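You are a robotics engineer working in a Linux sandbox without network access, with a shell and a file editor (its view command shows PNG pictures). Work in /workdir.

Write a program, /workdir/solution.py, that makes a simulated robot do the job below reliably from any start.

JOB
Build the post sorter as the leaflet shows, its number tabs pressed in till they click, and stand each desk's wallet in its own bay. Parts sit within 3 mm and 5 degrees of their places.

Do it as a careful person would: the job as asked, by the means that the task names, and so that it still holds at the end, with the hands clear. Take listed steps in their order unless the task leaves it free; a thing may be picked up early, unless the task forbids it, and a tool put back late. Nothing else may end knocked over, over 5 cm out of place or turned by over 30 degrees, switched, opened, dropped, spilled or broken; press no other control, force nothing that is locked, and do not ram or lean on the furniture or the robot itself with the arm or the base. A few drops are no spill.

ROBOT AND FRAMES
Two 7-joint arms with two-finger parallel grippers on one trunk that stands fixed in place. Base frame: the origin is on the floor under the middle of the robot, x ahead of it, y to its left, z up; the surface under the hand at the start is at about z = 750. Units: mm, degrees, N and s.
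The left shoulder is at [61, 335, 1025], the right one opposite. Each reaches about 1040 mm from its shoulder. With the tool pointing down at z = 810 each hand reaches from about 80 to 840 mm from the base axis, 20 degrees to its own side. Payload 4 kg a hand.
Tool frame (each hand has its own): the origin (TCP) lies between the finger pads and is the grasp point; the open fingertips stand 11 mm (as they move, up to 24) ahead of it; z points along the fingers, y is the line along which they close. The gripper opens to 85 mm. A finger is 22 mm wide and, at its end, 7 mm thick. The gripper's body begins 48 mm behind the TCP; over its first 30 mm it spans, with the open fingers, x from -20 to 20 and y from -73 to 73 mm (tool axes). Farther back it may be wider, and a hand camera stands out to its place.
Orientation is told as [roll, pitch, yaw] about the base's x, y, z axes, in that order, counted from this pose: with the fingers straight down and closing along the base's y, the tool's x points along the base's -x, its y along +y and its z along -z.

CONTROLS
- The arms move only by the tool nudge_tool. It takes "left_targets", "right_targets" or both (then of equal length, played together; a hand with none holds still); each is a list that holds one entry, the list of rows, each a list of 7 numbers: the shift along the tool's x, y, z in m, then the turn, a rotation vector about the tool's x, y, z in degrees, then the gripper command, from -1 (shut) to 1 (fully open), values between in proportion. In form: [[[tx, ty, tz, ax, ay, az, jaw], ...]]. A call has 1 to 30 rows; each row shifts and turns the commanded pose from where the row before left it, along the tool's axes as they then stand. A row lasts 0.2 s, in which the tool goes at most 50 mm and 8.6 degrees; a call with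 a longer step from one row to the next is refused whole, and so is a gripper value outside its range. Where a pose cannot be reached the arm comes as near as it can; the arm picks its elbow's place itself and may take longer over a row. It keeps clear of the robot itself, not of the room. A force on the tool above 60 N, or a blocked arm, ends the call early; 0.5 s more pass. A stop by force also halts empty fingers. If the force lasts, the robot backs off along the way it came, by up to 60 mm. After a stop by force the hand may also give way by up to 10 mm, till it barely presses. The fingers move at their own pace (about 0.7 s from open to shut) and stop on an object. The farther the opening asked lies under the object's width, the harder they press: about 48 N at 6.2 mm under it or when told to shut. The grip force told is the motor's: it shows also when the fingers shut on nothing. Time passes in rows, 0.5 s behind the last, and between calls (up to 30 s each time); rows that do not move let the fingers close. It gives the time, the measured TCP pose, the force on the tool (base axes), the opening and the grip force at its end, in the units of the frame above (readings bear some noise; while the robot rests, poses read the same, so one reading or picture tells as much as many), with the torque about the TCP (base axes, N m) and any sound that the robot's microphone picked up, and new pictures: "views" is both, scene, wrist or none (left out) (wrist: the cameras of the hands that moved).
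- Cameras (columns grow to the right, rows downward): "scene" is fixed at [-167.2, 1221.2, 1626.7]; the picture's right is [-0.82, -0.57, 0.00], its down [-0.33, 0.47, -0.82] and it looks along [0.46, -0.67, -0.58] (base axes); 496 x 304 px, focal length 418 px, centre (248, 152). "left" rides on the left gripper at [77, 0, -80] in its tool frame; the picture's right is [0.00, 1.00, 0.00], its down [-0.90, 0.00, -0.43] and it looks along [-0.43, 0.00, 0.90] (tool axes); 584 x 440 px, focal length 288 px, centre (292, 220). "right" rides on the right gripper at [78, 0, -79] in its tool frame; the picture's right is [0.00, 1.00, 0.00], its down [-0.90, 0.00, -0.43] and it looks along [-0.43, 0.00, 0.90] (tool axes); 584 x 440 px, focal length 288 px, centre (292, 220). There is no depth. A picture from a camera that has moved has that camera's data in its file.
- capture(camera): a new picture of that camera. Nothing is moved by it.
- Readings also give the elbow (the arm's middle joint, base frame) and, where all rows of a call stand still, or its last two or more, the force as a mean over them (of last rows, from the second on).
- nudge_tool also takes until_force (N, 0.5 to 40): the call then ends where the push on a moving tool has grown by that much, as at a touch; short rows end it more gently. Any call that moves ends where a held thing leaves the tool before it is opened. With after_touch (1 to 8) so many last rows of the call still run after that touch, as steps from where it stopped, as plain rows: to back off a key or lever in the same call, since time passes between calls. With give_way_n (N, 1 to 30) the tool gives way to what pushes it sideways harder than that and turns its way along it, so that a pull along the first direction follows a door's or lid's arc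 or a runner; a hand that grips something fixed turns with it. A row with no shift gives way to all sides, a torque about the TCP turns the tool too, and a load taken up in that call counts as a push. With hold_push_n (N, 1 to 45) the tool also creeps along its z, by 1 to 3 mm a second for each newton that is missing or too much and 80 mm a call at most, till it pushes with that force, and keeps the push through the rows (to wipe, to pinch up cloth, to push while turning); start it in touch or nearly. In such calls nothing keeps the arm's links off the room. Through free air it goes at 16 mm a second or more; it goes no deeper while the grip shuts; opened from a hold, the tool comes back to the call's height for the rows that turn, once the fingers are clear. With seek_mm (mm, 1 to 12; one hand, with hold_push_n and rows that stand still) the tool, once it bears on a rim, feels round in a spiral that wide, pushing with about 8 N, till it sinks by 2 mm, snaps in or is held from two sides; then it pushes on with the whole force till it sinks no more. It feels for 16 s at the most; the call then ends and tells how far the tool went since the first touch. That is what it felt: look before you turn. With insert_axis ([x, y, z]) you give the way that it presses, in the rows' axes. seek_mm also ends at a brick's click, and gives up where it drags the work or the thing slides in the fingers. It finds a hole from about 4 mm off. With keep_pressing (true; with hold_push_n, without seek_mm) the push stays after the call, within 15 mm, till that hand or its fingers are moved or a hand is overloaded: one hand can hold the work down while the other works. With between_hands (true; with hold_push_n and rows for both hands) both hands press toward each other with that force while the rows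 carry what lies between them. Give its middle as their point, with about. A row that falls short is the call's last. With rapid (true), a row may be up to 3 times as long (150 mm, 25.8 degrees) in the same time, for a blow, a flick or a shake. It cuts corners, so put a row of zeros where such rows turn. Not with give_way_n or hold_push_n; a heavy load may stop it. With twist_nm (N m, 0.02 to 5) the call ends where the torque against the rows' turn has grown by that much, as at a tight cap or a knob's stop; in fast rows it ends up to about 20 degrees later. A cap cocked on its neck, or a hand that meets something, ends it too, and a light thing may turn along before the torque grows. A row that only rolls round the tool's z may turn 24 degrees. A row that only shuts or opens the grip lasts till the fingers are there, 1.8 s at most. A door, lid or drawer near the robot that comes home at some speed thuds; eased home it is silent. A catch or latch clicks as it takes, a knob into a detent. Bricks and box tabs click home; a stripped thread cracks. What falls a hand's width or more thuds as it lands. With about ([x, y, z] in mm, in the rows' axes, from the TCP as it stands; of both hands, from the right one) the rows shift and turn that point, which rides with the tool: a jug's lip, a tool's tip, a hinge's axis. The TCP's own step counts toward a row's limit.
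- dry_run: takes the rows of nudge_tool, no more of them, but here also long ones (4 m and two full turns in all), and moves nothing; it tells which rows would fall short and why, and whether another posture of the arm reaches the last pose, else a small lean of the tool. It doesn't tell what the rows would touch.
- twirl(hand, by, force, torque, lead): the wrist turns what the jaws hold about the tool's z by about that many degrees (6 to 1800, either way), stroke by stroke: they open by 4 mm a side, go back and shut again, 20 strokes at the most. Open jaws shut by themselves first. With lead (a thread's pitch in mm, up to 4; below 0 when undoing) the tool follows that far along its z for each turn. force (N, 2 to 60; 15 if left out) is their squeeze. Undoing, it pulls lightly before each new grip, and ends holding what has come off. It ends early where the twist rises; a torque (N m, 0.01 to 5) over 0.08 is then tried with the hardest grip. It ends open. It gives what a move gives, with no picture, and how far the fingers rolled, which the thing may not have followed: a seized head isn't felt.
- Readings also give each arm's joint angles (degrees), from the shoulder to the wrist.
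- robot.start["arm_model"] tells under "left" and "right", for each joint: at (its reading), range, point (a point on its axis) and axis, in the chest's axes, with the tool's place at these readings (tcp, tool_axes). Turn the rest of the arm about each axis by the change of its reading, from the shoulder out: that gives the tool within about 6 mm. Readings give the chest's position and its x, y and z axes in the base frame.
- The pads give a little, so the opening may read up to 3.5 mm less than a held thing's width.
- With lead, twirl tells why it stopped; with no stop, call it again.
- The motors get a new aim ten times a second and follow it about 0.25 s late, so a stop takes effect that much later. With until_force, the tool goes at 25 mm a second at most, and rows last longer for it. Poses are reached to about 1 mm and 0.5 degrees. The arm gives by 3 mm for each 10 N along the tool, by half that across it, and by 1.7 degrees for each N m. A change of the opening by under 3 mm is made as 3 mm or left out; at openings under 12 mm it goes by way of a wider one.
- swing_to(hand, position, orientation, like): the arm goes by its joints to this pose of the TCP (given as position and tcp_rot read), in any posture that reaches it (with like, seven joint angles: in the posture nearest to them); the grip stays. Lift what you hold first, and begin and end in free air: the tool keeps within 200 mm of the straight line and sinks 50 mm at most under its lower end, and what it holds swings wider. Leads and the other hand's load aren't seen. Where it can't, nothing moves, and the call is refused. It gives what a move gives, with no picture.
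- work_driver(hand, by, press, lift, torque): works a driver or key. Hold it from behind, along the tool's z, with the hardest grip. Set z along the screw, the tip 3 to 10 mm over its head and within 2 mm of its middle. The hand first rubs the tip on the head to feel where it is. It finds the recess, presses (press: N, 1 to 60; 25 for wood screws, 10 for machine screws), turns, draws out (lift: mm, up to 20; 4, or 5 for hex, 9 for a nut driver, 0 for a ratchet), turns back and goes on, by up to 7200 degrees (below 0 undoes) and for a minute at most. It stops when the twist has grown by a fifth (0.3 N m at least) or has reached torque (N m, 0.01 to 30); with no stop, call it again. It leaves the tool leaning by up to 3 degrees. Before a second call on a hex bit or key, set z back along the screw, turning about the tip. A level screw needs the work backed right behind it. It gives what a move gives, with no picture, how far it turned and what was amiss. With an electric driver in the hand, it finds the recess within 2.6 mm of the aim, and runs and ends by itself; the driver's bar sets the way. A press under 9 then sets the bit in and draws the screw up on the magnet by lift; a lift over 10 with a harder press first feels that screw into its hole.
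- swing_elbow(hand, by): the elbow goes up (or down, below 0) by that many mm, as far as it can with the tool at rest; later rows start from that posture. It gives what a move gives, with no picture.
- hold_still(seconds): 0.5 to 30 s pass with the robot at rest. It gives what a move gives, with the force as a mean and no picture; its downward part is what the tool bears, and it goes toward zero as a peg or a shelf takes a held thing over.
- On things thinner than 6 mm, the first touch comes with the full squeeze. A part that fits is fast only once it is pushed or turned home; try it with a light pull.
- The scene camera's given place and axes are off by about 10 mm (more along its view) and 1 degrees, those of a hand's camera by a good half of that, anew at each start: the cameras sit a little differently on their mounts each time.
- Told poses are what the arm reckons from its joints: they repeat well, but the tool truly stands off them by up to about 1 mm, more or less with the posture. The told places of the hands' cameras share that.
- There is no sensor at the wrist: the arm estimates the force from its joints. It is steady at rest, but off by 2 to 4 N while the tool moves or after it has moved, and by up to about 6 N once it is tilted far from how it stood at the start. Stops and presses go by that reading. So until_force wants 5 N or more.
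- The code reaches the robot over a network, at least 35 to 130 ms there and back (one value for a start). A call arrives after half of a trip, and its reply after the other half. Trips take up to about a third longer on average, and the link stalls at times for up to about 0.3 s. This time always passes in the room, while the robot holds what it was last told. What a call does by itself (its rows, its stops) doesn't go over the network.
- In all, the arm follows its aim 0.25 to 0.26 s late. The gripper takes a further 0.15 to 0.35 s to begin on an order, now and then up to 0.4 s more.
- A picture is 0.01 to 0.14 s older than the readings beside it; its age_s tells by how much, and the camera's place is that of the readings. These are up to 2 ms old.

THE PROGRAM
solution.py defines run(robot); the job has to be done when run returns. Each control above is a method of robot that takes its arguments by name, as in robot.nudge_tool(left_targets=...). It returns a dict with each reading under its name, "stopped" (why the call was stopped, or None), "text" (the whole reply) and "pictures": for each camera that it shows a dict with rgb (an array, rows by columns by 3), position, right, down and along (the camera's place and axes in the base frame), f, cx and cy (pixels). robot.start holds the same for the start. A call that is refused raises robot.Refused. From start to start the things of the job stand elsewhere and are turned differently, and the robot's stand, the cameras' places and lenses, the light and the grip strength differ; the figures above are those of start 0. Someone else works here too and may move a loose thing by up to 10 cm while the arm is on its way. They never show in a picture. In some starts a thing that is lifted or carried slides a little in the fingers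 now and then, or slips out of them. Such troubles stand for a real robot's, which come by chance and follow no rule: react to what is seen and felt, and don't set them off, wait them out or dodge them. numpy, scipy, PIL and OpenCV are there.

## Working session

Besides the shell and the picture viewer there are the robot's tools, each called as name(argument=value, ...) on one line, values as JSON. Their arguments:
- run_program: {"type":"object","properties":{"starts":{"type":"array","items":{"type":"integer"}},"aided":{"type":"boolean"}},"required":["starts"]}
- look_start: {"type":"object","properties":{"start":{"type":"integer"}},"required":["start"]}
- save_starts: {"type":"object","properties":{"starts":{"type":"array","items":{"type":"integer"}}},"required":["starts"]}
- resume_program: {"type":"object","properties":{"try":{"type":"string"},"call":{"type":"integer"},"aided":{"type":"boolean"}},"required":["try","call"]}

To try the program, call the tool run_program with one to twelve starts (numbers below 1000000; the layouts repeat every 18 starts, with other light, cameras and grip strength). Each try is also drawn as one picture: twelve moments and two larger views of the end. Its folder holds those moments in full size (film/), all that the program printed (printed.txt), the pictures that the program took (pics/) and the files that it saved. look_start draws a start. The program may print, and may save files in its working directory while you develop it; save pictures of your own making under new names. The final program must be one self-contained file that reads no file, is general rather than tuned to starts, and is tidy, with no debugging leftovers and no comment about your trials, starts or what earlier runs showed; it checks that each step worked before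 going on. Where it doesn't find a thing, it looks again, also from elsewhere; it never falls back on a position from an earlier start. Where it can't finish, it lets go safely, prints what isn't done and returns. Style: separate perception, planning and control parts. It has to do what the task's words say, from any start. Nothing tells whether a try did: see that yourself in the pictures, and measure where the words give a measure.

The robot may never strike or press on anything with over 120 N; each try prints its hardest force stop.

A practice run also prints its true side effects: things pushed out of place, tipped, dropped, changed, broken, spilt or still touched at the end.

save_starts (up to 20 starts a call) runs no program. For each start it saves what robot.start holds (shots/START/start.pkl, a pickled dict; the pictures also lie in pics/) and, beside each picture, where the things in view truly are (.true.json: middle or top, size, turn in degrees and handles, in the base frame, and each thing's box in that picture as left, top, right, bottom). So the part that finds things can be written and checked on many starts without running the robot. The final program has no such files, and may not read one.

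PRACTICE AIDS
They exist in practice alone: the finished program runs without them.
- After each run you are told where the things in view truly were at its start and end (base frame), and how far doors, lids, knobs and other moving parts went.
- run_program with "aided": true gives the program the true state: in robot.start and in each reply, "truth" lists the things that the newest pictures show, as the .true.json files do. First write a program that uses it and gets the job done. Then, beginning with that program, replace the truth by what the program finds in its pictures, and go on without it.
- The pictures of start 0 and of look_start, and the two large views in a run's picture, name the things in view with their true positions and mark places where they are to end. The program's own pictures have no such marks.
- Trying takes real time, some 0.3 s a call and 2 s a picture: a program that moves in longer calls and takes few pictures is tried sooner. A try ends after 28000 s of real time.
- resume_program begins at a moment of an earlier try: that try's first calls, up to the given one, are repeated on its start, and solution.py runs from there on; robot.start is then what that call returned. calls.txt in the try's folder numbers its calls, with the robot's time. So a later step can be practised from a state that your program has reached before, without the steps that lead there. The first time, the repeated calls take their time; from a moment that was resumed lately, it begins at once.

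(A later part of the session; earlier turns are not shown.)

```bash
cd /workdir && cat src/32_planning.py
```

```text
# ======================================================================================
# Planning: clearance, routes and grips
# ======================================================================================

FURNITURE = [Box.spanning((0, 1300), (-1000, 1400), (TABLE - 100, TABLE)),
             Box.spanning((-300, 40), (-500, 500), (TABLE, 1500)),  # the robot's mast and shoulders
             Box.spanning((-30, 130), (265, 405), (TABLE, 1100)),
             Box.spanning((-30, 130), (-405, -265), (TABLE, 1100))]
CROSSING_HEIGHTS = (812, 830, 850, 870, 900, 930, 990, 1050)
TAB_TILTS = (0, -12, 12, -24, 24, -35, 35, -45, 45, -55, 55)
HOVER = 50  # how high over a thing the hand halts to look at it


@functools.cache
def hand(width):
    """The hand's boxes, the bulky ones with some room to spare."""
    return fingers(width) + [box.grown(4) for box in PALM]


class Obstacles:
    def __init__(self, boxes):
        self.poses = np.array([box.pose for box in boxes + FURNITURE])
        self.halves = np.array([box.half for box in boxes + FURNITURE])

    def clearance(self, boxes, path):
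        """The least gap, up to 30 mm, that the boxes leave when carried along the path."""
        poses = (np.array(path)[:, None] @ np.array([box.pose for box in boxes])).reshape(-1, 4, 4)
        halves = np.tile([box.half for box in boxes], (len(path), 1))
        middles = np.einsum("nmi,mij->nmj", poses[:, None, :3, 3] - self.poses[:, :3, 3], self.poses[:, :3, :3])
        apart = np.linalg.norm(np.maximum(np.abs(middles) - self.halves, 0), axis=2)
        i, j = np.nonzero(apart < np.linalg.norm(halves, axis=1)[:, None] + 30)
        if not len(i):
            return 30.0
        # Separating axes, in each obstacle's frame: both boxes' own and their cross products.
        own = np.einsum("nij,nik->njk", poses[i, :3, :3], self.poses[j, :3, :3])
        fixed = np.broadcast_to(np.eye(3), own.shape)
        axes = np.concatenate([fixed, own, np.cross(fixed[:, :, None], own[:, None]).reshape(-1, 9, 3)], 1)
        lengths = np.linalg.norm(axes, axis=2)
        gaps = (np.abs(np.einsum("nak,nk->na", axes, middles[i, j]))
                - np.einsum("nak,nk->na", np.abs(axes), self.halves[j])
                - np.einsum("naj,nj->na", np.abs(np.einsum("nak,njk->naj", axes, own)), halves[i]))
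        gaps = np.where(lengths > 0.05, gaps / np.maximum(lengths, 0.05), -np.inf)
        return min(float(gaps.max(1).min()), 30.0)


def shaft(pose, height=140):
    """Poses straight above one, as the hand passes them on its way down."""
    return [shift(z=z) @ pose for z in range(0, height, 10)]


@dataclass
class Route:
    legs: list  # paths: up, across, down
    end: Posture
    room: float  # the joints' least room to their limits


def plan_route(start, goal, solid, obstacles, lowest=0, descent=0):
    """The lowest way up, across and down, by descent at least, on which solid passes over the obstacles."""
    kinematics, tool = start.kinematics, start.tool
    for height in (h for h in CROSSING_HEIGHTS if h >= lowest):
        first, second = (kinematics.leaned(at_height(pose, max(height, pose[2, 3])))
                         for pose in (tool, shift(z=descent) @ goal))
        if obstacles.clearance(solid, [first, second]) < 14:
            continue
        up, down = (kinematics.path(a, b) if distance(a, b) > 0.5 else []
                    for a, b in ((tool, first), (second, goal)))
        raised, room_up = kinematics.follow(start.joints, up[1::2] + up[-1:])
        laps, over, room = kinematics.best_laps(raised, first, second)
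        if obstacles.clearance(solid, kinematics.path(first, second, laps, mm=14, degrees=6)) >= 14:
            end, room_down = kinematics.follow(over, down[1::2] + down[-1:])
            return Route([up, kinematics.path(first, second, laps), down], Posture(kinematics, end, goal),
                         min(room_up, room, room_down))
    return Route([], start, -np.inf)


def plan_detour(start, goal, solid, obstacles):
    """A route on which the fingers first turn straight down, which takes the wrist away from its dead point."""
    first = plan_route(start, straightened(at_height(start.tool, 930)), solid, obstacles)
    second = plan_route(first.end, goal, solid, obstacles)
    return Route(first.legs + second.legs, second.end,
                 min(first.room, second.room, obstacles.clearance(solid, [first.end.tool]) - 14))


def plan_way_in(start, load, goal, solid, obstacles, desk):
    """Paths that lift a load just over the stand's height and take it away from the desk's front edge."""
    lifted = shift(z=STAND_TOP + 8) @ start.tool
    for inward in np.array([100, 80, 60]) - (inverse(desk.pose) @ load.pose)[0, 3]:
        inner = shift(*inward * desk.pose[:3, 0]) @ lifted
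        if inward > 15 and obstacles.clearance(solid, line(lifted, inner, mm=8)) > 3:
            joints, room = start.kinematics.follow(start.joints, line(lifted, inner))
            if room > 5 and plan_route(Posture(start.kinematics, joints, inner), goal, solid, obstacles).room > 0:
                return [line(start.tool, lifted), line(lifted, inner)]
    return []


@dataclass
class Grip:
    tool: np.ndarray  # in the thing's frame
    width: float  # of the thing between the fingers
    opening: float  # of the fingers as they come and leave
    cost: float = 0.0
    squeeze: float = 8.0  # how much less than its width the fingers are told


@dataclass
class Carry:
    """A way to take a thing and to set it down."""
    grip: Grip
    goal: np.ndarray  # the thing, set down
    cost: float


def strain(gap, room=np.inf):
    """The cost of a tight gap and of joints near their limits."""
    return np.inf if gap <= 0 or room < 2 else 8 * max(2.5 - gap, 0) + max(14 - room, 0)


def best_carry(start, thing, grips, goals, obstacles, will_do=lambda goal: True):
    """The cheapest way to take a thing by one of the grips to one of the goals; or None."""
    def gap_at(pose, grip):
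        if not start.kinematics.within_reach(pose):
            return 0
        gap = obstacles.clearance(hand(grip.opening), [pose])
        return gap if gap <= 0 else min(obstacles.clearance(hand(grip.opening), shaft(pose)),
                                        obstacles.clearance(hand(grip.width), [pose]))

    best = Carry(None, None, np.inf)
    goals = sorted(goals, key=lambda goal: angle_between(thing.pose, goal))
    for grip in sorted(grips, key=lambda grip: grip.cost):
        def is_better(gap, room=np.inf):
            return grip.cost + strain(gap, room) < best.cost - 1

        taking = thing.pose @ grip.tool
        ends = [goal for goal in goals if is_level_grip(goal @ grip.tool)]
        if not (ends and is_better(np.inf) and is_better(gap := gap_at(taking, grip))):
            continue
        there = plan_route(start, taking, hand(grip.opening), obstacles, descent=HOVER)
        solid = hand(grip.width) + moved(thing.shape.boxes, inverse(grip.tool))
        for goal in ends:
            if is_better(gap, there.room) and is_better(gap_there := gap_at(goal @ grip.tool, grip)):
                room = min(there.room, plan_route(there.end, goal @ grip.tool, solid, obstacles).room)
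                if is_better(min(gap, gap_there), room) and will_do(goal):
                    best = Carry(grip, goal, grip.cost + strain(min(gap, gap_there), room))
    return best if best.grip else None


def is_level_grip(tool):
    """Whether the fingers come from above and close along a level line."""
    return tool[2, 2] < -0.55 and abs(tool[2, 1]) < 0.1


def grip_pose(tip, closing, tilt, width):
    """The tool with its fingertips' middle at tip, closing along a level direction, tilted about it."""
    yaw = np.degrees(np.arctan2(closing[1], closing[0])) - 90
    return place(*tip, yaw) @ DOWN @ turn(y=tilt) @ shift(z=-fingertip(width))


def plate_grips(plate):
    width = 2 * plate.shape.boxes[0].half[0]
    return [Grip(grip_pose((0, y, -34 + abs(tilt) / 4), (way, 0), tilt, width), width, width + 16,
                 cost + abs(y) / 4 + abs(tilt) / 2)
            for way, cost in ((1, 0), (-1, 8))  # the camera sees more of the plate from over its high end
            for y in (0, -25, 25) for tilt in (0, -12, 12, -24, 24)]


def rail_grips():
    return [Grip(grip_pose((x, 0, -18), (0, way), 0, 12), 12, 28, abs(x) / 10)
            for x in (-21, 21, -63, 63) for way in (-1, 1)]


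def toppled_rail_grips():
    return [Grip(grip_pose((21, -13, -3.5), (0, way), 0, 26), 26, 26 + spare, 16 - spare)
            for way in (-1, 1) for spare in (16, 8)]


# How a toppled rail is righted, in the air between the arms: its pose as the left hand offers it, with
# the right hand's grip, and its pose as the right hand offers it back, with the left hand's.
RAIL_HANDOVERS = [
    (place(400, 80, 1020, 152) @ turn(x=30), Grip(turn(x=-90) @ grip_pose((-30, 0, -12), (0, 1), -40, 12), 12, 36)),
    (place(400, 80, 1020, 110) @ turn(x=90), Grip(turn(x=-90) @ grip_pose((21, 0, -18), (0, -1), 0, 12), 12, 36))]


def wallet_grips():
    return [Grip(grip_pose((0, y, 9 * abs(np.sin(np.radians(tilt))) - depth), (way, 0), tilt, 14), 14, 26,
                 abs(tilt) / 4 + abs(y) / 6 + cost, squeeze=4)
            for way in (-1, 1) for tilt in (0, -15, 15, -28, 28, -40, 40) for y in (0, -35, 35)
            for depth, cost in ((23, 0), (16.5, 4))]


def face_grips():
    """Grips from straight above on an upright tab's faces, as the narrow gaps between the sockets ask."""
    return [Grip(grip_pose((0, 0, -depth), (0, way), 0, 14), 14, 14 + spare, (3 - depth) + (12 - spare))
            for way in (-1, 1) for depth in (3, 0, -3) for spare in (12, 8)]


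def tab_grips(pose):
    """Grips on a resting tab from all round: on its sides, or at a cost on its corners."""
    corners = tab_corners(pose)
    floor, top = corners[:, 2].min(), corners[:, 2].max()
    side = pose[:2, np.abs(pose[2, :2]).argmin()]
    spots = [(9, 0, 0), (9, 4, 8)]  # the fingertips: how far past its middle, how high, at what cost
    if top - floor > 20:
        spots = [(9, 0, 0), (9, 11.5, 1), (-5, 0, 4), (-5, 6, 6)]
    grips = []
    for skew in range(0, 360, 15):
        frame = turn(z=np.degrees(np.arctan2(side[1], side[0])) + skew)
        along, across = apply(inverse(frame), corners)[:, :2].T
        ends = along < along.min() + 0.5, along > along.max() - 0.5
        width, middles = np.ptp(along), [across[end].mean() for end in ends]
        if abs(middles[0] - middles[1]) > 14:
            continue
        middle = apply(frame, ((along.min() + along.max()) / 2, np.mean(middles), 0))[:2]
        for tilt, (reach, raised, cost) in itertools.product(TAB_TILTS, spots):
            heading = grip_pose((0, 0, 0), frame[:2, 0], tilt, width)[:2, 2]
            z = floor + 3 + 11 * abs(np.sin(np.radians(tilt))) + raised
            tool = inverse(pose) @ grip_pose((*(middle + reach * heading), z), frame[:2, 0], tilt, width)
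            cost += 0 if skew % 180 == 0 else 4 if skew % 90 == 0 else 12
            grips += [Grip(tool, width, width + spare, cost + 12 - spare) for spare in (12, 7)]
    return grips


def touches(tab):
    """Poses in which the shut fingertips bear on top of a tab, each with a cost."""
    middle = tab.pose[:3, 3] + (0, 0, 1 / np.max(np.abs(tab.pose[2, :3]) / TAB.boxes[0].half))
    tips = np.array([(x, y, fingertip(0)) for x in (-11, 11) for y in (-6.5, 6.5)])
    for yaw, roll, tilt in itertools.product(range(0, 360, 15), range(-36, 37, 9), (0, -4, 4, -10, 10, -22, 22)):
        turned = turn(z=yaw) @ DOWN @ turn(roll, tilt)
        corners = apply(turned, tips)
        lowest = corners[corners[:, 2] < corners[:, 2].min() + 0.3].mean(0)
        for aside in (0, -6, 6):
            yield shift(*middle - lowest) @ turned @ shift(aside), (abs(roll) + abs(tilt) + abs(aside)) / 3


def plan_drag(start, tab, world):
    """A way to slide a cornered tab under the fingertips to where it can be gripped.

    Returns the tool's pose on the tab and the shift, or None.
    """
    obstacles, desk, kinematics = Obstacles(world.boxes(tab)), world["desk"].pose, start.kinematics
    grips = [grip for grip in tab_grips(tab.pose) if grip.cost == 0 and (tab.pose @ grip.tool)[2, 2] < -0.95]

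    def has_room(pose):
        return any(kinematics.within_reach(pose @ grip.tool)
                   and obstacles.clearance(hand(grip.opening + 10), [pose @ grip.tool]) > 4
                   and obstacles.clearance(hand(grip.opening), shaft(pose @ grip.tool)) > 2 for grip in grips)

    def strides(heading, count):
        return [shift(*apply(turn(z=yaw_of(desk) + heading), (12 * k, 0, 0))) for k in range(count + 1)]

    @functools.cache
    def strides_to_room(heading):
        """How many strides that way it takes; 0 where something is in the tab's way."""
        least = min(obstacles.clearance(TAB.boxes, [shift(z=5) @ tab.pose]), 3) - 0.2
        for count, stride in enumerate(strides(heading, 24)):
            pose = stride @ tab.pose
            if (obstacles.clearance(TAB.boxes, [shift(z=5) @ pose]) < least
                    or apply(inverse(desk), pose[:3, 3])[0] < 40):
                break
            if count > 1 and has_room(pose):
                return count
        return 0

    options = []
    for tool, cost in [] if has_room(tab.pose) else touches(tab):
        if kinematics.within_reach(tool) and obstacles.clearance(hand(0), [tool]) > 0:
            for heading in filter(strides_to_room, range(0, 360, 10)):
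                way = strides(heading, strides_to_room(heading))
                gap = obstacles.clearance(hand(0), [stride @ tool for stride in way[::2] + way[-1:]])
                if gap > 0 and kinematics.within_reach(way[-1] @ tool):
                    options.append((cost + 3 * max(6 - gap, 0) + len(way) / 4, tool, way[-1]))
    ways = ((tool, way) for _, tool, way in sorted(options, key=lambda option: option[0])
            if obstacles.clearance(hand(0), shaft(tool) + shaft(way @ tool)) > 0)
    for tool, way in itertools.islice(ways, 60):
        there = plan_route(start, tool, hand(0), obstacles, descent=HOVER)
        if min(there.room, kinematics.follow(there.end.joints, line(tool, way @ tool))[1]) > 5:
            return tool, way
    return None


def both_ways(goal):
    return [goal, goal @ turn(z=180)]


def places_on_stand(world, tab, rests):
    """Free places on the stand's top for a tab that rests with one of those turns."""
    others = Obstacles(world.boxes(tab, world["stand"]))
    poses = [resting(world["stand"].pose @ place(x, 0, 0, yaw) @ rest, TABLE + STAND_TOP)
             for x in (-33, 33) for yaw in range(0, 360, 30) for rest in rests]
    return [pose for pose in poses if others.clearance(TAB.boxes, [pose]) > 5]


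def leads_to(goals, start, obstacles, most):
    """A test for a tab's pose: whether a carry that costs less than most takes it from there to a goal."""
    known = {}

    def test(pose):
        if pose.tobytes() not in known:
            grips = [grip for grip in tab_grips(pose) if grip.cost < most]
            carry = best_carry(start, Thing("tab", TAB, pose), grips, goals, obstacles)
            known[pose.tobytes()] = carry is not None and carry.cost < most
        return known[pose.tobytes()]

    return test


def viewing_pose(eye, target, yaw):
    """The tool's pose with its camera at eye, so that target shows clear of the fingers."""
    lean = np.eye(4)
    lean[:3, :3] = Rotation.align_vectors([np.subtract(target, eye)], [(0, 0, -1)])[0].as_matrix()
    return shift(*eye) @ lean @ turn(z=yaw) @ DOWN @ turn(y=12) @ shift(-77, 0, 80)


def eyes_above(shoulder, target, heights):
    """Places for the camera over a point, the most direct first."""
    inward = (shoulder - target) * (1, 1, 0)
    inward /= np.linalg.norm(inward)
    return [target + height * (back * inward + (0, 0, 1))
            for height in heights for back in (0, 0.2, -0.2, 0.45, 0.8)]


def plan_view(start, solid, target, eyes, yaw, blockers, obstacles):
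    """A route to a pose from which the camera sees target, from the first of the eyes that will do."""
    rim = target + 20 * CORNERS * (1, 1, 0)
    for hidden, eye in itertools.product((0, 0.6, 1), eyes):
        if np.any([box.hides(eye, rim) for box in blockers + FURNITURE], axis=0).mean() > hidden:
            continue
        for step in (0, 45, -45, 90, -90, 135, -135, 180):
            pose = viewing_pose(eye, target, yaw + step)
            if start.kinematics.within_reach(pose) and obstacles.clearance(solid, shaft(pose)) > 12:
                route = plan_route(start, pose, solid, obstacles)
                if route.room > 8:
                    return route
    return None
```

```bash
cd /workdir && cat src/40_control.py
```

```text
# ======================================================================================
# Control
# ======================================================================================

GIVE = 0.3  # of the arm along the fingers, in mm for each N
SWING_HEIGHT = 1070.0  # from where a move by the joints stays clear of the desk's things


class Arm:
    """One arm: keeps track of the commanded pose and turns poses into rows."""

    def __init__(self, robot, side):
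        self.robot, self.side = robot, side
        self.kinematics = Kinematics(robot.start, side)
        self.reading = robot.start
        self.aim = self.pose
        self.moves = 1  # how many readings the aim has been checked against
        self.jaw = 1.0
        self.mount = np.eye(4)  # from the camera's told pose to its true one
        self.grey = np.ones(3)  # the base's colour in the camera
        self.sounds = ""  # all that was heard in this arm's moves

    def _read(self, name):
        return np.array(self.reading[f"{self.side}_{name}"], float)

    @property
    def pose(self):
        pose = shift(*self._read("position"))
        pose[:3, :3] = Rotation.from_euler("xyz", self._read("tcp_rot"), degrees=True).as_matrix()
        return pose @ DOWN

    @property
    def joints(self):
        return self._read("joint angles")

    @property
    def posture(self):
        return Posture(self.kinematics, self.joints, self.aim)

    @property
    def width(self):
        return float(self._read("width"))

    def is_gripping(self):
        """Whether the fingers are shut on something; a slack grip is read again."""
        for _ in range(3):
            if self.width > 1.5 and self._read("finger_force") > 8:
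                return True
            if self.width < (self.jaw + 1) * 85 / 2 + 1.5:
                break
            Arm.play(self, [self.aim])
        return False

    def _call(self, control, **arguments):
        try:
            self.reading = getattr(self.robot, control)(**arguments)
        except self.robot.Refused as refusal:
            raise Trouble(f"{control} was refused: {refusal}") from None
        self.sounds += str(self.reading.get("heard", ""))
        return self.reading["stopped"]

    def _rows(self, path):
        rows, last = [], self.aim
        for pose in path:
            step = step_of(inverse(last) @ pose)
            rows.append([*map(float, step[:3] / 1000), *map(float, step[3:]), self.jaw])
            last = pose
        return rows

    def play(self, path, **options):
        """Goes through the poses; returns why the move was stopped, or None."""
        for first in range(0, len(path), 30):
            part = path[first:first + 30]
            before = self.aim
            stopped = self._call("nudge_tool", **{f"{self.side}_targets": [self._rows(part)]}, **options)
            self.aim = part[-1]
            if stopped:
                self.aim = self._aim_after_stop(before, part[-1])
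                return stopped
        return None

    def _aim_after_stop(self, start, goal):
        """A stopped move leaves the aim on its line, as far along as the tool got."""
        way = goal[:3, 3] - start[:3, 3]
        along = (self.pose[:3, 3] - start[:3, 3]) @ way / max(way @ way, 1e-6)
        aim = shift(*(along * way)) @ start
        aim[:3, :3] = min((start, goal), key=lambda pose: angle_between(pose, self.pose))[:3, :3]
        if distance(aim, self.pose) > 3:
            aim[:3, 3] = self.pose[:3, 3]
        return aim if angle_between(aim, self.pose) < 1.5 else self.pose

    def follow(self, legs):
        """Moves through free air along the paths, with a halt after each."""
        for path in filter(None, legs):
            start = self.aim
            for _ in range(3):
                if stopped := self.play(path):
                    raise Trouble(f"the {self.side} arm did not get there: {stopped}")
                if self._check_aim():
                    break
                if np.linalg.norm(self._read("wrist_force")) > 18:
                    self.play(line(self.aim, start, mm=10)[:4])
                    raise Trouble(f"the {self.side} arm met something on its way")
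                path = line(self.aim, path[-1])
            else:
                raise Trouble(f"the {self.side} arm does not reach {np.round(path[-1][:3, 3])}")

    def _check_aim(self):
        """Corrects the aim by where the tool rests in free air; tells whether the two agreed."""
        for _ in range(2):
            if distance(self.pose, self.aim) < 3 and angle_between(self.pose, self.aim) < 1.2:
                self.moves += 1
                error = step_of(inverse(self.aim) @ self.pose)
                share = 0.5 if distance(self.pose, self.aim) < 1.6 else 1  # small errors are partly stiction
                self.aim = self.aim @ nudge(np.r_[share * error[:3], error[3:] / min(self.moves, 25)])
                return True
            self.play([self.aim])  # the arm may still be settling
        self.aim, self.moves = self.pose, 1
        return False

    def move(self, goal, mm=40.0):
        """A straight move through free air."""
        self.follow([self.kinematics.path(self.aim, goal, mm=mm)])

    def rise(self, by):
        self.move(shift(z=by) @ self.aim, mm=25)

    def feel(self, goal, force, mm=4.0):
        """A slow straight move that ends at a touch; tells whether there was one."""
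        return self.play(self.kinematics.path(self.aim, goal, mm=mm), until_force=force) is not None

    def push(self, path, force, **options):
        """Goes through the poses while pushing along the fingers with that force; then eases off."""
        self.play(path, hold_push_n=force, **options)
        for _ in range(4):
            self.aim = self.pose
            force = -self._read("wrist_force") @ self.aim[:3, 2]
            if force > 6:
                self.aim = self.aim @ shift(z=GIVE * force)
                self.play([self.pose])
        self.moves = 0

    def swing(self, joints):
        """Goes by the joints into a posture."""
        pose = self.kinematics.forward(joints)[0]
        turns = Rotation.from_matrix((pose @ DOWN)[:3, :3]).as_euler("xyz", degrees=True)
        self._call("swing_to", hand=self.side, position=pose[:3, 3].tolist(), orientation=turns.tolist(),
                   like=joints.tolist())
        self.aim, self.moves = self.pose, 1

    def set_fingers(self, width):
        jaw = float(np.clip(2 * width / 85 - 1, -1, 1))
        if jaw != self.jaw:
            self.jaw = jaw
            self.play([self.aim])

    def look(self):
        """A picture from the hand's camera, with the arm at rest."""
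        self.play([self.aim])
        picture = self.robot.capture(camera=self.side)["pictures"][self.side]
        return View(picture, self.pose, self.width, self.mount, self.grey)


class Hand(Arm):
    """An arm that finds its way among the things and carries them, while its partner is parked."""

    def __init__(self, robot, side, world):
        super().__init__(robot, side)
        self.world = world
        self.partner = None
        self.load = None  # the thing in the fingers
        self.hold = None  # the tool in its frame
        self.origin = None  # its pose before it was taken

    @property
    def solid(self):
        held = moved(self.load.shape.boxes, inverse(self.hold)) if self.load else []
        return hand(self.width) + held

    @property
    def obstacles(self):
        return Obstacles(self.world.boxes(self.load))

    @property
    def is_parked(self):
        return np.abs(self.joints - PARKED).max() < 10

    def play(self, path, **options):
        stopped = super().play(path, **options)
        if self.load:
            self.load.pose = self.pose @ inverse(self.hold)
            if not self.is_gripping():
                lost, self.load, self.aim = self.load, None, self.pose
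                fallen = at_height(lost.pose, self.origin[2, 3])
                lost.pose = self.origin if distance(fallen, self.origin) < 30 else fallen
                lost.is_lost = lost.shape is TAB
                raise Trouble(f"the {lost.name} slipped out of the fingers")
        return stopped

    def go(self, goal):
        """Goes up, over the things and down to goal."""
        wish = self.posture, goal, self.solid, self.obstacles
        route = plan_route(*wish)
        if route.room < 0:
            route = max(route, plan_detour(*wish), key=lambda route: route.room)
        if route.room < -5:
            raise Trouble(f"the {self.side} arm finds no way to {np.round(goal[:3, 3])}")
        self.partner.park()
        self.follow(route.legs)

    def swing_over(self, joints):
        """Rises well above the things and swings into a posture; this also undoes the elbow's drift."""
        if self.aim[2, 3] < SWING_HEIGHT - 30:
            above = at_height(self.aim, SWING_HEIGHT)
            outward = (above[:3, 3] - self.kinematics.shoulder) * (1, 1, 0)
            inner = shift(*(440 / np.linalg.norm(outward) - 1) * outward) @ above
            routes = [plan_route(self.posture, goal, self.solid, self.obstacles, lowest)
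                      for lowest in (930, 0) for goal in (above, straightened(above), straightened(inner))]
            best = max(routes, key=lambda route: min(route.room, 12))
            self.follow(best.legs or [self.kinematics.path(self.aim, above)])
        self.swing(joints)

    def park(self):
        if not self.is_parked:
            self.swing_over(PARKED)

    def choose(self, thing, grips, goals, will_do=lambda goal: True):
        """The best carry or None; the arm parks first where that makes it easier."""
        wish = thing, grips, goals, Obstacles(self.world.boxes(thing)), will_do
        carry = best_carry(self.posture, *wish)
        if not self.is_parked and (carry is None or carry.cost > carry.grip.cost + 5):
            other = best_carry(self.kinematics.parked(), *wish)
            if other and (carry is None or other.cost < carry.cost - 4):
                self.park()
                return other
        return carry

    def look_from(self, eyes, target, subject=(), yaw=180):
        """A view of a point that belongs to the things named as subject."""
        blockers = self.world.boxes(self.load, *subject)
        route = plan_view(self.posture, self.solid, target, eyes, yaw, blockers, self.obstacles)
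        if route is None and not self.is_parked:
            self.park()
            return self.look_from(eyes, target, subject, yaw)
        if route is None:
            raise Trouble(f"there is no way to look at {np.round(target)}")
        self.partner.park()
        self.follow(route.legs)
        return self.look()

    def look_at(self, target, heights, subject=(), yaw=180):
        return self.look_from(eyes_above(self.kinematics.shoulder, target, heights), target, subject, yaw)

    def approach(self, thing, grip):
        """Goes to just above a thing, and looks at it."""
        self.set_fingers(grip.opening)
        self.go(shift(z=HOVER) @ thing.pose @ grip.tool)
        return self.look()

    def take(self, thing, grip):
        """From just above the thing: goes down round it and shuts the fingers."""
        goal, above = thing.pose @ grip.tool, self.aim[2, 3]
        if distance(at_height(goal, above), self.aim) > 1.5 or angle_between(goal, self.aim) > 2:
            self.move(at_height(goal, above))
        self.grasp(thing, grip)

    def grasp(self, thing, grip):
        """Feels its way straight to the grip and shuts the fingers; backs off where that fails."""
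        start, goal = self.aim, thing.pose @ grip.tool
        if self.feel(goal, 9):
            self.move(start)
            raise Trouble(f"the fingers met something on their way to the {thing.name}")
        self.set_fingers(grip.width - grip.squeeze)
        if not (self.is_gripping() and -4 < self.width - grip.width < 2):
            self.set_fingers(grip.opening)
            self.move(start)
            raise Trouble(f"the fingers did not shut on the {thing.name}")
        off = step_of(inverse(goal) @ self.pose) * (1, 0, 1, 0, 1, 0)  # the fingers centre what they shut on
        self.load, self.hold, self.origin = thing, grip.tool @ nudge(off), thing.pose

    def hand_over(self, pose, grip):
        """Holds the load out at pose till the partner has it by the grip, and draws back."""
        self.move(pose @ self.hold)
        self.partner.set_fingers(grip.opening)
        for back in (110, 40):
            self.partner.move(self.load.pose @ grip.tool @ shift(z=-back))
        self.partner.grasp(self.load, grip)
        self.partner.origin, self.load = self.origin, None
        self.set_fingers(self.width + 24)
        self.move(self.aim @ shift(z=-110))

    def bring(self, goal):
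        """Carries the load to just above goal; from near the desk's edge it first comes in low."""
        tool = shift(z=16) @ goal @ self.hold
        self.follow(plan_way_in(self.posture, self.load, tool, self.solid, self.obstacles, self.world["desk"]))
        self.go(tool)

    def lower(self, goal, force, beyond=6.0):
        """Feels straight down with the load toward goal; returns how far above it the load stays."""
        tool = goal @ self.hold
        if distance(at_height(tool, self.aim[2, 3]), self.aim) > 0.3 or angle_between(tool, self.aim) > 0.2:
            self.move(at_height(tool, self.aim[2, 3]))
        self.feel(shift(z=-beyond) @ tool, force)
        return self.pose[2, 3] - tool[2, 3]

    def seek(self, goal, force):
        """Feels round for the hole on whose rim the load bears; returns how far above goal the load stays."""
        self.push(2 * [self.aim], force, seek_mm=3, insert_axis=(-self.aim[2, :3]).tolist())
        return self.load.pose[2, 3] - goal[2, 3]

    def drag(self, thing, tool, way):
        """From just above: bears on a thing with the shut fingertips and slides it over the desk."""
        self.move(at_height(tool, self.aim[2, 3]))
        self.feel(shift(z=-6) @ tool, 7)
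        if abs(self.pose[2, 3] - tool[2, 3]) > 3:
            self.rise(HOVER)
            raise Trouble(f"the fingertips did not come down on the {thing.name}")
        start, bearing = self.pose, shift(z=-8 * GIVE) @ self.aim
        self.play(2 * [bearing] + line(bearing, way @ bearing, mm=10))
        thing.pose = shift(*(self.pose - start)[:2, 3]) @ thing.pose
        self.rise(HOVER)

    def press(self, tool, force):
        """Presses with the shut fingertips on what is right below them, at tool; returns how far above it stays."""
        self.set_fingers(0)
        self.move(shift(z=7) @ tool)
        self.feel(shift(z=-3) @ tool, 6, mm=3)
        self.push(8 * [self.aim], force)
        above = self.pose[2, 3] - tool[2, 3]
        self.rise(10)
        return above

    def set_down(self, goal):
        """From above goal: lowers the load till it rests, and lets go."""
        load = self.load
        if self.lower(goal, 12, beyond=25) > 11 and load.carrier:
            self.seek(goal, 12)
        self.release(self.width + 12)
        load.pose = goal

    def put_back(self):
        self.go(shift(z=45) @ self.origin @ self.hold)
        self.set_down(self.origin)

    def release(self, opening):
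        """Lets go of the load and rises clear of it."""
        self.load = None
        self.set_fingers(opening)
        self.rise(HOVER)
```

```bash
cd /workdir && cat src/45_scout.py src/50_job.py
```

```text
# ======================================================================================
# Looking: where to take the cameras, and what the pictures say about the things
# ======================================================================================

SWEEP = [(415, 640), (585, 640), (575, 320), (635, 10), (425, -110), (415, 230)]
SECOND_SWEEP = [(350, 800), (640, 760), (680, 480), (700, 160), (620, -160), (300, -100), (300, 440)]
LOOKS = [(400, 180), (340, 120), (450, 240)]  # the camera's heights and yaws for a thing that is looked for again
TAB_SWEEP = list(itertools.product((300, 480, 660), (-190, 10, 210, 410)))


def position(thing):
    return thing.pose[:3, 3]


def desk_of(thing):
    return thing.name.split()[0]


def filled(rack, shape, seats):
    return Shape.joined([(rack, np.eye(4)), *((shape, seat) for seat in seats)])


class Scout:
    """Takes the hands' cameras over the desk and keeps the world up to date."""

    def __init__(self, world, left, right):
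        self.world, self.left, self.right = world, left, right
        self.views = []
        self.missed = {}  # the poses at which things were last looked for in vain

    def survey(self):
        """Finds all the things of the job."""
        for step in (self.find_base, self.find_plates, self.find_wallets, self.find_stand, self.find_rail,
                     lambda: self.calibrate(self.right, [])):
            try:
                step()
            except Trouble as trouble:
                print(f"Looking again, as {trouble}.")
                self.views = []
                self.sweep(SWEEP, 460, 150)
                step()
        self.find_tabs()

    def find_base(self):
        pose, _ = self.find("base", BASE, TABLE, 180, free=LEVEL)
        self.world.add("base", BASE, pose)
        self.calibrate(self.left, self.views)

    def find_stand(self):
        stand = self.world.add("stand", STAND, self.find("stand", STAND, TABLE, 90)[0])
        corner, _ = self.find("desk", DESK, TABLE, 20, lambda pose: pose[1, 3] < position(stand)[1])
        self.world.add("desk", DESK, corner)

    def find_rail(self):
        self.world.add("rail", RAIL, self.find("rail", RAIL, TABLE + 26, 90, self.is_on_desk)[0])

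    def find_tabs(self):
        """Goes by what most views agree on. A tab that is not found is searched for again in its turn."""
        tabs = [self.world.add(f"{desk} tab", TAB, self.world["stand"].pose) for desk in DESKS]
        for tab in tabs:
            matches = [spot_tab(view, desk_of(tab), self.world) for view in self.views]
            matches = [(pose, score) for pose, score in matches if score > 0.7]
            groups = [[match for match in matches if distance(match[0], pose) < 10] for pose, _ in matches]
            group = max(groups, key=len, default=[(tab.pose, 0)])
            tab.pose, tab.is_lost = max(group, key=lambda match: match[1])[0], len(group) < 2
        for tab in tabs:
            with contextlib.suppress(Trouble):
                if tab.is_lost:
                    self.refind_tab(tab)

    def is_on_desk(self, pose):
        return (apply(inverse(self.world["desk"].pose), pose[:3, 3])[:2] > 0).all()

    def sweep(self, spots, height, yaw):
        for x, y in spots:
            target = np.array([x, y, TABLE])
            eyes = [eye - (25, 0, 0) for eye in eyes_above(self.left.kinematics.shoulder, target, [height])]
            with contextlib.suppress(Trouble):  # a spot that is out of reach is left out
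                self.views.append(self.left.look_from(eyes, target, yaw=yaw))

    def calibrate(self, arm, views):
        """Learns from the bare base how the arm's camera sits and how it shows grey."""
        base = self.world["base"]
        views = [view for view in views if view.shows(apply(base.pose, BASE.points)).mean() > 0.4]
        for x, y, height, yaw in ((0, -50, 300, 100), (40, 0, 240, 180), (0, 50, 300, 260), (0, 0, 270, 320)):
            views.append(arm.look_at(position(base) + (x, y, DECK), [height, 360], [base], yaw))
        views = calibrate(views, base)
        if len(views) < 3:
            raise Trouble(f"the {arm.side} camera does not show the base clearly")
        deck = apply(base.pose, [(PITCH * (k - 2.5), y, DECK) for k in range(6) for y in (-30, 0, 30)])
        arm.grey[:] = np.median([view.colour_at(deck) for view in views], axis=0)

    def find(self, name, shape, z, turning, allowed=lambda pose: True, free=FLAT):
        """Searches the pictures for a shape and looks closely at its likely places: its pose and the view."""
        blockers = self.world.boxes(self.world.things.get(name))
        middles = [box.pose[:3, 3] for box in shape.boxes]

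        def possible(pose):
            return allowed(pose) and all(box.gap_to(apply(pose, middles)).min() > 0 for box in blockers)

        best, best_share = None, 0.5
        for spots, height, yaw in (([] if self.views else SWEEP, 500, 180), (SECOND_SWEEP, 440, 215)):
            self.sweep(spots, height, yaw)
            for guess in discover(self.views, shape, z, turning, blockers, possible, free)[:3]:
                view = self.left.look_at(guess[:3, 3], [370, 430])
                self.views.append(view)
                pose, share = max((locate([view], shape, guess @ turn(z=flip), 45, 8, blockers, free)
                                   for flip in range(0, 2 * turning, 180)), key=lambda match: match[1])
                if share > best_share:
                    best, best_share = (pose, view), share
                if share > 0.65:
                    return best
        if best is None:
            raise Trouble(f"the {name} was not found")
        return best

    def find_plates(self):
        pose, view = self.find("rack of walls", filled(PLATE_RACK, DIVIDER, PLATE_SEATS), TABLE, 180)
        rack = self.world.add("rack of walls", PLATE_RACK, pose)
        seats = sorted(PLATE_SEATS, key=lambda seat: top_paint(view, pose @ seat)["navy"])
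        for name, seat in zip(END_WALLS | DIVIDERS, seats):
            self.world.add(name, END_WALL if name in END_WALLS else DIVIDER, pose @ seat, rack)

    def find_wallets(self):
        pose, view = self.find("rack of wallets", filled(WALLET_RACK, WALLET, WALLET_SEATS), TABLE, 90)
        rack = self.world.add("rack of wallets", WALLET_RACK, pose)
        paints = [top_paint(view, pose @ seat) for seat in WALLET_SEATS]
        _, order = linear_sum_assignment([[paint[desk] for paint in paints] for desk in DESKS])
        for desk, k in zip(DESKS, order):
            self.world.add(f"{desk} wallet", WALLET, pose @ WALLET_SEATS[k], rack)

    def confirm(self, view, thing):
        """Measures a part in a view where it is expected; tells whether it is there."""
        if thing.shape is TAB:
            return self.confirm_tab(view, thing)
        blockers, foot = self.world.boxes(thing), shift(z=thing.pose[2, 3] - TABLE - 10)
        upright = place(*apply(thing.pose @ inverse(foot), (0, 0, 0)), yaw_of(thing.pose))
        if thing.shape in (RAIL, TOPPLED_RAIL):  # from close above its ends are too faint to go by
            poses = [fit([view], thing.shape, upright @ foot, blockers, (1, 5), upright)]
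        else:  # a wall or a wallet may lean
            poses = [fit([view], thing.shape, upright @ foot, blockers)]
            poses += [fit([view], thing.shape, upright @ turn(y=lean) @ foot, blockers, (1, 5), upright)
                      for lean in np.arange(-7, 7.1, 0.7) if abs(lean) > 1]
        if thing.shape is WALLET and thing.carrier.shape is BASE:  # or rest with one end on the lip or a stop
            level = at_height(upright @ foot, TABLE + DECK + 114)
            poses[0] = fit([view], WALLET, level, blockers)
            poses += [fit([view], WALLET, level @ shift(0, along, 5.7) @ turn(x=tip), blockers)
                      for tip in (-4.3, 4.3) for along in (-6, -3, 0, 3, 6)]
        shares = [support([view], thing.shape, pose, blockers) for pose in poses]
        best = np.argmax(shares) if max(shares) > shares[0] + 0.05 else 0
        if shares[best] > 0.68:
            thing.pose = poses[best]
        return shares[best] > 0.68

    def check_unmoved(self, view, thing):
        """The last look before the fingers go down.

        Their touch has to tell instead where a tab is hidden, or where the thing was missed here
        before and then found in the same place from elsewhere.
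        """
        in_view = view.shows(apply(thing.pose, thing.shape.points), self.world.boxes(thing)).mean()
        if (thing.shape is TAB and in_view < 0.3) or self.confirm(view, thing):
            return
        before, self.missed[thing] = self.missed.get(thing), thing.pose
        if before is None or distance(before, thing.pose) > 3:
            raise Trouble(f"the {thing.name} is not where it was")
        thing.is_lost = False

    def confirm_sorter(self, view):
        """The same for the base with the walls and the rail on it, which hide most of its edges."""
        base = self.world["base"]
        group = [base, *(rider for rider in self.world.riders(base) if rider.shape not in (TAB, WALLET))]
        shape, blockers = self.world.shape_of(group), [box.grown(1) for box in self.world.boxes(*group)]
        pose = fit([view], shape, base.pose, blockers)
        if support([view], shape, pose, blockers, least=0.03) < 0.55:
            return False
        self.world.move(base, pose)
        return True

    def refind(self, thing):
        """Measures anew a thing that may have been moved, with all that stands in it."""
        group = [thing, *(rider for rider in self.world.riders(thing) if rider is not self.left.load)]
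        shape = self.world.shape_of(group)
        for height, yaw in LOOKS:
            view = self.left.look_at(position(thing), [height, 370], group, yaw)
            pose, share = locate([view], shape, thing.pose, 130, 30, self.world.boxes(*group))
            if share > 0.65:
                self.world.move(thing, pose)
                return
        raise Trouble(f"the {thing.name} is no longer found")

    def refind_rail(self):
        """Looks for the rail on the desk round where it was; it may have toppled."""
        rail = self.world["rail"]
        for height, yaw in LOOKS:
            view = self.left.look_at(position(rail), [height, 370], [rail], yaw)
            matches = [(shape, *locate([view], shape, at_height(rail.pose, TABLE + z), 160, 180, self.world.boxes(rail)))
                       for shape, z in ((RAIL, 26), (TOPPLED_RAIL, 6))]
            shape, pose, share = max(matches, key=lambda match: match[2])
            if share > 0.65:
                rail.shape, rail.pose = shape, pose
                return
        raise Trouble("the rail is no longer found")

    def measure_rail(self):
        """The rail's ends show well only from its sides."""
        rail = self.world["rail"]
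        blockers, yaw = self.world.boxes(rail), 180 + wrap(yaw_of(rail.pose) - 90, 180)
        views = []
        for side in (1, -1):
            eyes = [apply(rail.pose, (0, side * out, 230)) for out in (115, 80, -140, -60)]
            views.append(self.left.look_from(eyes, position(rail), [rail], yaw))
        poses = [fit(views, RAIL, locate([view], RAIL, rail.pose, 30, 4, blockers)[0] @ shift(along), blockers)
                 for view in views for along in (-6, 0, 6)]
        rail.pose = max(poses, key=lambda pose: support(views, RAIL, pose, blockers))
        if support(views, RAIL, rail.pose, blockers) < 0.42:
            raise Trouble("the rail is not where it was")

    def note_tab(self, view, desk):
        """Looks for a desk's tab anywhere in a view; tells whether it shows clearly."""
        pose, score = spot_tab(view, desk, self.world)
        if score > 0.75:
            self.world.add(f"{desk} tab", TAB, pose)
        return score > 0.75

    def confirm_tab(self, view, tab):
        """Measures a tab in a close view; tells whether it lies as it was thought to."""
        desk, expected = desk_of(tab), tab.pose
        pose, score = rematch_tab([view], desk, expected, self.world)
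        if score < 0.82 or distance(pose, expected) > 8:
            other, other_score = spot_tab(view, desk, self.world)
            if other_score > max(score + 0.05, 0.7) and distance(other, expected) < 150:
                pose, score = other, other_score
        tab.is_lost = score < (0.45 if distance(pose, expected) < 3 else 0.62)  # glare may pale a face
        tab.pose = expected if score < 0.62 else pose
        return not tab.is_lost and distance(pose, expected) < 8 and angle_between(pose, expected) < 15

    def arm_for(self, point):
        return self.right if point[1] < -100 else self.left

    def refind_tab(self, tab):
        """Looks for a tab round where it was, then farther and farther off; notes its neighbours too."""
        desk, last_seen = desk_of(tab), position(tab)[:2]
        low = [thing for thing in self.world.things.values() if thing.shape in (TAB, STAND, BASE)]
        for spot in [last_seen, *sorted(TAB_SWEEP, key=lambda spot: np.linalg.norm(spot - last_seen))]:
            with contextlib.suppress(Trouble):
                view = self.arm_for(spot).look_at(np.r_[spot, TABLE + 15], [270, 340], low)
                pose, score = spot_tab(view, desk, self.world)
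                if 0.4 < score < 0.88:
                    pose, score = study_tab(self.look_round(pose[:3, 3], low), desk, pose[:3, 3], self.world)
                if score > 0.65:
                    for other in low:
                        if other.shape is TAB and other is not tab and not other.carrier:
                            self.note_tab(view, desk_of(other))
                    self.world.add(tab.name, TAB, pose)
                    return
        tab.is_lost = True
        raise Trouble(f"the {tab.name} was not found")

    def look_round(self, point, subject):
        """Close views of a point from three sides."""
        views = []
        for side in (60, 180, 300):
            eyes = [point + apply(turn(z=side + step), eye)
                    for eye in ((95, 0, 180), (110, 0, 240), (60, 0, 280)) for step in (0, 30, -30, 60)]
            with contextlib.suppress(Trouble):
                views.append(self.arm_for(point).look_from(eyes, point, subject))
        return views
# ======================================================================================
# The job
# ======================================================================================

TABS = [f"{desk} tab" for desk in DESKS]
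WALLETS = [f"{desk} wallet" for desk in DESKS]
TRIES = 3  # at one thing before the next has its turn
ROUNDS = 3  # how often the things left over from a step are gone through
SEARCH = [(0, 0), (0, 0), (1.5, 1), (-1.5, -1), (-1.5, 1.5), (1.5, -1.5)]  # round a place


@dataclass
class Seating:
    """How a kind of part goes into its place."""
    depth: float  # from its first touch to its place
    rim: float  # stopped higher above its place than this, it is surely not in
    ledge: tuple  # a shift from its place by which it comes to rest at that first touch
    force: float
    proud: float = 2.5  # how high above its place it may stay
    leeway: float = 3.0  # how far beside it


PLATE_SEATING = Seating(14.1, 11, (7, 0), 18)
RAIL_SEATING = Seating(16, 6, (8, -14), 15)
TAB_SEATING = Seating(10, 7, (0, -6), 15, proud=5.5)  # it stays on its catch until it is pressed
WALLET_SEATING = Seating(95.2, 22, (PITCH / 2, 0), 7, proud=22, leeway=16)


class Job:
    def __init__(self, robot):
        self.world = World()
        self.left, self.right = (Hand(robot, side, self.world) for side in ("left", "right"))
        self.left.partner, self.right.partner = self.right, self.left
        self.scout = Scout(self.world, self.left, self.right)
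        self.to_do = [*END_WALLS, *DIVIDERS, "rail", *TABS, *WALLETS]

    def do(self):
        """Takes the leaflet's steps in turn."""
        self.scout.survey()
        self.work_through(self.fit_plate, END_WALLS)
        self.work_through(self.fit_plate, DIVIDERS)
        self.work_through(self.fit_rail, ["rail"])
        self.work_through(self.fit_tab, TABS)
        # A tab that the wallets in their rack shut in gets another turn; its own bay stays free for the hand.
        self.work_through(self.file_wallet, [name for name, tab in zip(WALLETS, TABS) if tab not in self.to_do])
        self.work_through(self.fit_tab, TABS)
        self.work_through(self.file_wallet, WALLETS)

    def finish(self):
        """Leaves the hands empty and clear, and tells what is not done."""
        self.empty_hands()
        for arm in (self.left, self.right):
            with contextlib.suppress(Trouble):
                arm.park()
        print(f"Not in place: {', '.join(self.to_do)}." if self.to_do else "The sorter is built and filled.")

    def work_through(self, step, names):
        """Does the step for each of the things and strikes them off; what fails gets further turns."""
        failures = dict.fromkeys(names, 0)
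        for name in [name for _ in range(ROUNDS) for name in names for _ in range(TRIES)]:
            if name in self.to_do:
                try:
                    step(self.world[name], failures[name])
                    self.to_do.remove(name)
                except Trouble as trouble:
                    print(f"{name}: {trouble}")
                    failures[name] += 1
                    self.empty_hands()

    def empty_hands(self):
        """Sets down what a hand still holds: where it was taken, or else right below."""
        for arm in (self.left, self.right):
            with contextlib.suppress(Trouble):
                if arm.load:
                    arm.put_back()
            with contextlib.suppress(Trouble):
                if arm.load:
                    arm.set_down(at_height(arm.load.pose, arm.origin[2, 3]))

    def pick(self, arm, thing, carry):
        if carry is None:
            raise Trouble(f"there is no way to carry the {thing.name}")
        self.scout.check_unmoved(arm.approach(thing, carry.grip), thing)
        arm.take(thing, carry.grip)

    def mount(self, thing, carry, seating):
        """Takes a part to the base, feels it into its place and lets go."""
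        arm, base = self.left, self.world["base"]
        self.pick(arm, thing, carry)
        seat, arm.sounds = inverse(base.pose) @ carry.goal, ""
        for attempt, offset in enumerate(SEARCH):
            self.hover(seat, seating)
            goal = base.pose @ shift(*offset) @ seat
            above = arm.lower(goal, seating.force)
            if "snap" not in arm.sounds and above > (seating.proud if attempt else seating.rim):
                above = arm.seek(goal, seating.force)
            if "snap" in arm.sounds or -4 < above <= seating.proud:
                arm.release(carry.grip.opening)
                thing.pose, thing.carrier = base.pose @ seat, base
                return
            if abs(above - seating.depth) > 1.5:
                self.gauge(seat, seating)
        raise Trouble(f"the {thing.name} does not go in")

    def hover(self, seat, seating):
        """Holds the load over its place on the base, and measures the base from there."""
        arm, base = self.left, self.world["base"]
        for _ in range(3):
            tool = shift(z=seating.depth + 18) @ base.pose @ seat @ arm.hold
            if np.linalg.norm((tool - arm.aim)[:2, 3]) < 25:
                arm.move(at_height(arm.aim, tool[2, 3]), mm=20)
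            else:
                arm.go(tool)
            if self.scout.confirm_sorter(arm.look()):
                return
            self.scout.refind(base)
        raise Trouble("the base does not show clearly")

    def gauge(self, seat, seating):
        """Feels how far the load has slid down in the fingers, by resting it beside its place."""
        arm, base = self.left, self.world["base"]
        self.hover(seat, seating)
        slid = arm.lower(base.pose @ shift(*seating.ledge, seating.depth) @ seat, 12)
        if -4 < slid < 17:
            arm.hold = inverse(seat) @ shift(z=slid) @ seat @ arm.hold

    def is_in_place(self, thing, seat, leeway):
        """Looks whether a part sits in its place: from where the hand is, and if need be from higher up."""
        arm, base = self.left, self.world["base"]
        for yaw in (None, 150, 210):
            view = arm.look() if yaw is None else arm.look_at(position(thing), [260, 340], [thing], yaw)
            thing.pose = base.pose @ seat
            if (self.scout.confirm_sorter(view) and self.scout.confirm(view, thing)
                    and distance(thing.pose, base.pose @ seat) < leeway):
                return thing.pose[2, 3] < (base.pose @ seat)[2, 3] + 3
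        return False

    def fit_part(self, thing, grips, seats, seating):
        """Puts a part into one of its seats on the base, which differ only in their turn."""
        base = self.world["base"]
        if thing.carrier is base and self.is_in_place(thing, seats[0], seating.leeway):
            return
        self.mount(thing, self.left.choose(thing, grips, [base.pose @ seat for seat in seats]), seating)
        if not self.is_in_place(thing, seats[0], seating.leeway):
            raise Trouble(f"the {thing.name} is not seen in its place")

    def fit_plate(self, plate, failures):
        if failures:
            self.scout.refind(plate.carrier)
        self.fit_part(plate, plate_grips(plate), [(END_WALLS | DIVIDERS)[plate.name]], PLATE_SEATING)

    def fit_rail(self, rail, failures):
        if failures and rail.carrier:
            self.scout.refind(rail.carrier)
        elif failures:
            self.scout.refind_rail()
        if rail.shape is TOPPLED_RAIL:
            self.right_rail(rail)
        if not rail.carrier:
            self.scout.measure_rail()
        self.fit_part(rail, rail_grips(), both_ways(RAIL_PLACE), RAIL_SEATING)

    def right_rail(self, rail):
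        """Stands the toppled rail where it first stood; the right hand turns it while the left changes its grip."""
        arm = self.left
        self.pick(arm, rail, arm.choose(rail, toppled_rail_grips(), [rail.pose]))
        arm.swing_over(arm.kinematics.joints_for(RAIL_HANDOVERS[0][0] @ arm.hold))
        for giver, (pose, grip) in zip((self.left, self.right), RAIL_HANDOVERS):
            giver.hand_over(pose, grip)
        rail.shape, arm.hold = RAIL, turn(x=90) @ arm.hold
        arm.origin = max(both_ways(rail.first_pose),
                         key=lambda pose: plan_route(arm.posture, pose @ arm.hold, arm.solid, arm.obstacles).room)
        arm.put_back()

    def file_wallet(self, wallet, failures):
        if failures:
            self.scout.refind(wallet.carrier)
        self.fit_part(wallet, wallet_grips(), both_ways(BAYS[desk_of(wallet)]), WALLET_SEATING)

    def fit_tab(self, tab, failures):
        if failures or tab.is_lost:
            self.scout.refind_tab(tab)
        for _ in range(6):
            socket = self.world["base"].pose @ SOCKETS[desk_of(tab)]
            if distance(tab.pose, socket) < 4:
                return self.press_home(tab)
            if carry := is_upright(tab.pose) and self.left.choose(tab, face_grips(), both_ways(socket)):
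                self.mount(tab, carry, TAB_SEATING)
                return self.press_home(tab)
            self.set_on_stand(tab, anyhow=failures >= TRIES or not is_lying(tab.pose))
        raise Trouble(f"the {tab.name} cannot be stood up")

    def press_home(self, tab):
        """Presses a tab in its socket till it clicks."""
        arm, base = self.left, self.world["base"]
        socket = base.pose @ SOCKETS[desk_of(tab)]
        tool = min((socket @ grip_pose((0, 0, 10.5), (0, way), 0, 0) for way in (-1, 1)),
                   key=lambda tool: angle_between(tool, arm.aim))
        if np.linalg.norm((tool - arm.aim)[:2, 3]) > 6:
            arm.go(shift(z=35) @ tool)
        for force in (25, 45, 45):
            if "snap" in arm.sounds:
                break
            above = arm.press(tool, force)
        else:
            if "snap" not in arm.sounds and above > 1.3:
                raise Trouble(f"the {tab.name} does not click")
        arm.move(shift(z=35) @ tool)
        tab.pose, tab.carrier = socket, base
        if not self.is_in_place(tab, SOCKETS[desk_of(tab)], TAB_SEATING.leeway):
            raise Trouble(f"the {tab.name} is not seen in its place")

    def set_on_stand(self, tab, anyhow):
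        """Stands a tab on the stand; one that lies too awkwardly for that is laid there, handily or anyhow."""
        upright, lying, as_it_is = (places_on_stand(self.world, tab, rests)
                                    for rests in ([UPRIGHT], both_ways(LYING), [turn(*step_of(tab.pose)[3:])]))
        start, obstacles = self.left.kinematics.parked(), Obstacles(self.world.boxes(tab))
        wishes = [[upright], [lying, leads_to(upright, start, obstacles, 4)]]
        if anyhow:
            wishes += [[lying], [as_it_is, leads_to(upright + lying, start, obstacles, 25)], [as_it_is]]
        for wish, arm in itertools.product(wishes, (self.left, self.right)):
            if carry := arm.choose(tab, tab_grips(tab.pose), *wish):
                self.pick(arm, tab, carry)
                arm.bring(carry.goal)
                arm.lower(carry.goal, 6)
                arm.release(carry.grip.opening)
                tab.pose = carry.goal
                if wish[0] is as_it_is:
                    self.scout.refind_tab(tab)
                return
        self.draw_out(tab)

    def draw_out(self, tab):
        """Slides a tab out of a corner that is too tight for the open fingers."""
        for arm in (self.right, self.left):
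            if drag := plan_drag(arm.kinematics.parked(), tab, self.world):
                arm.park()
                arm.set_fingers(0)
                arm.go(shift(z=HOVER) @ drag[0])
                self.scout.check_unmoved(arm.look(), tab)
                arm.drag(tab, *drag)
                return self.scout.refind_tab(tab)
        raise Trouble(f"there is no way to take the {tab.name}")


def run(robot):
    job = Job(robot)
    try:
        job.do()
    except Trouble as trouble:
        print(f"Stopped, as {trouble}.")
    finally:
        job.finish()
```

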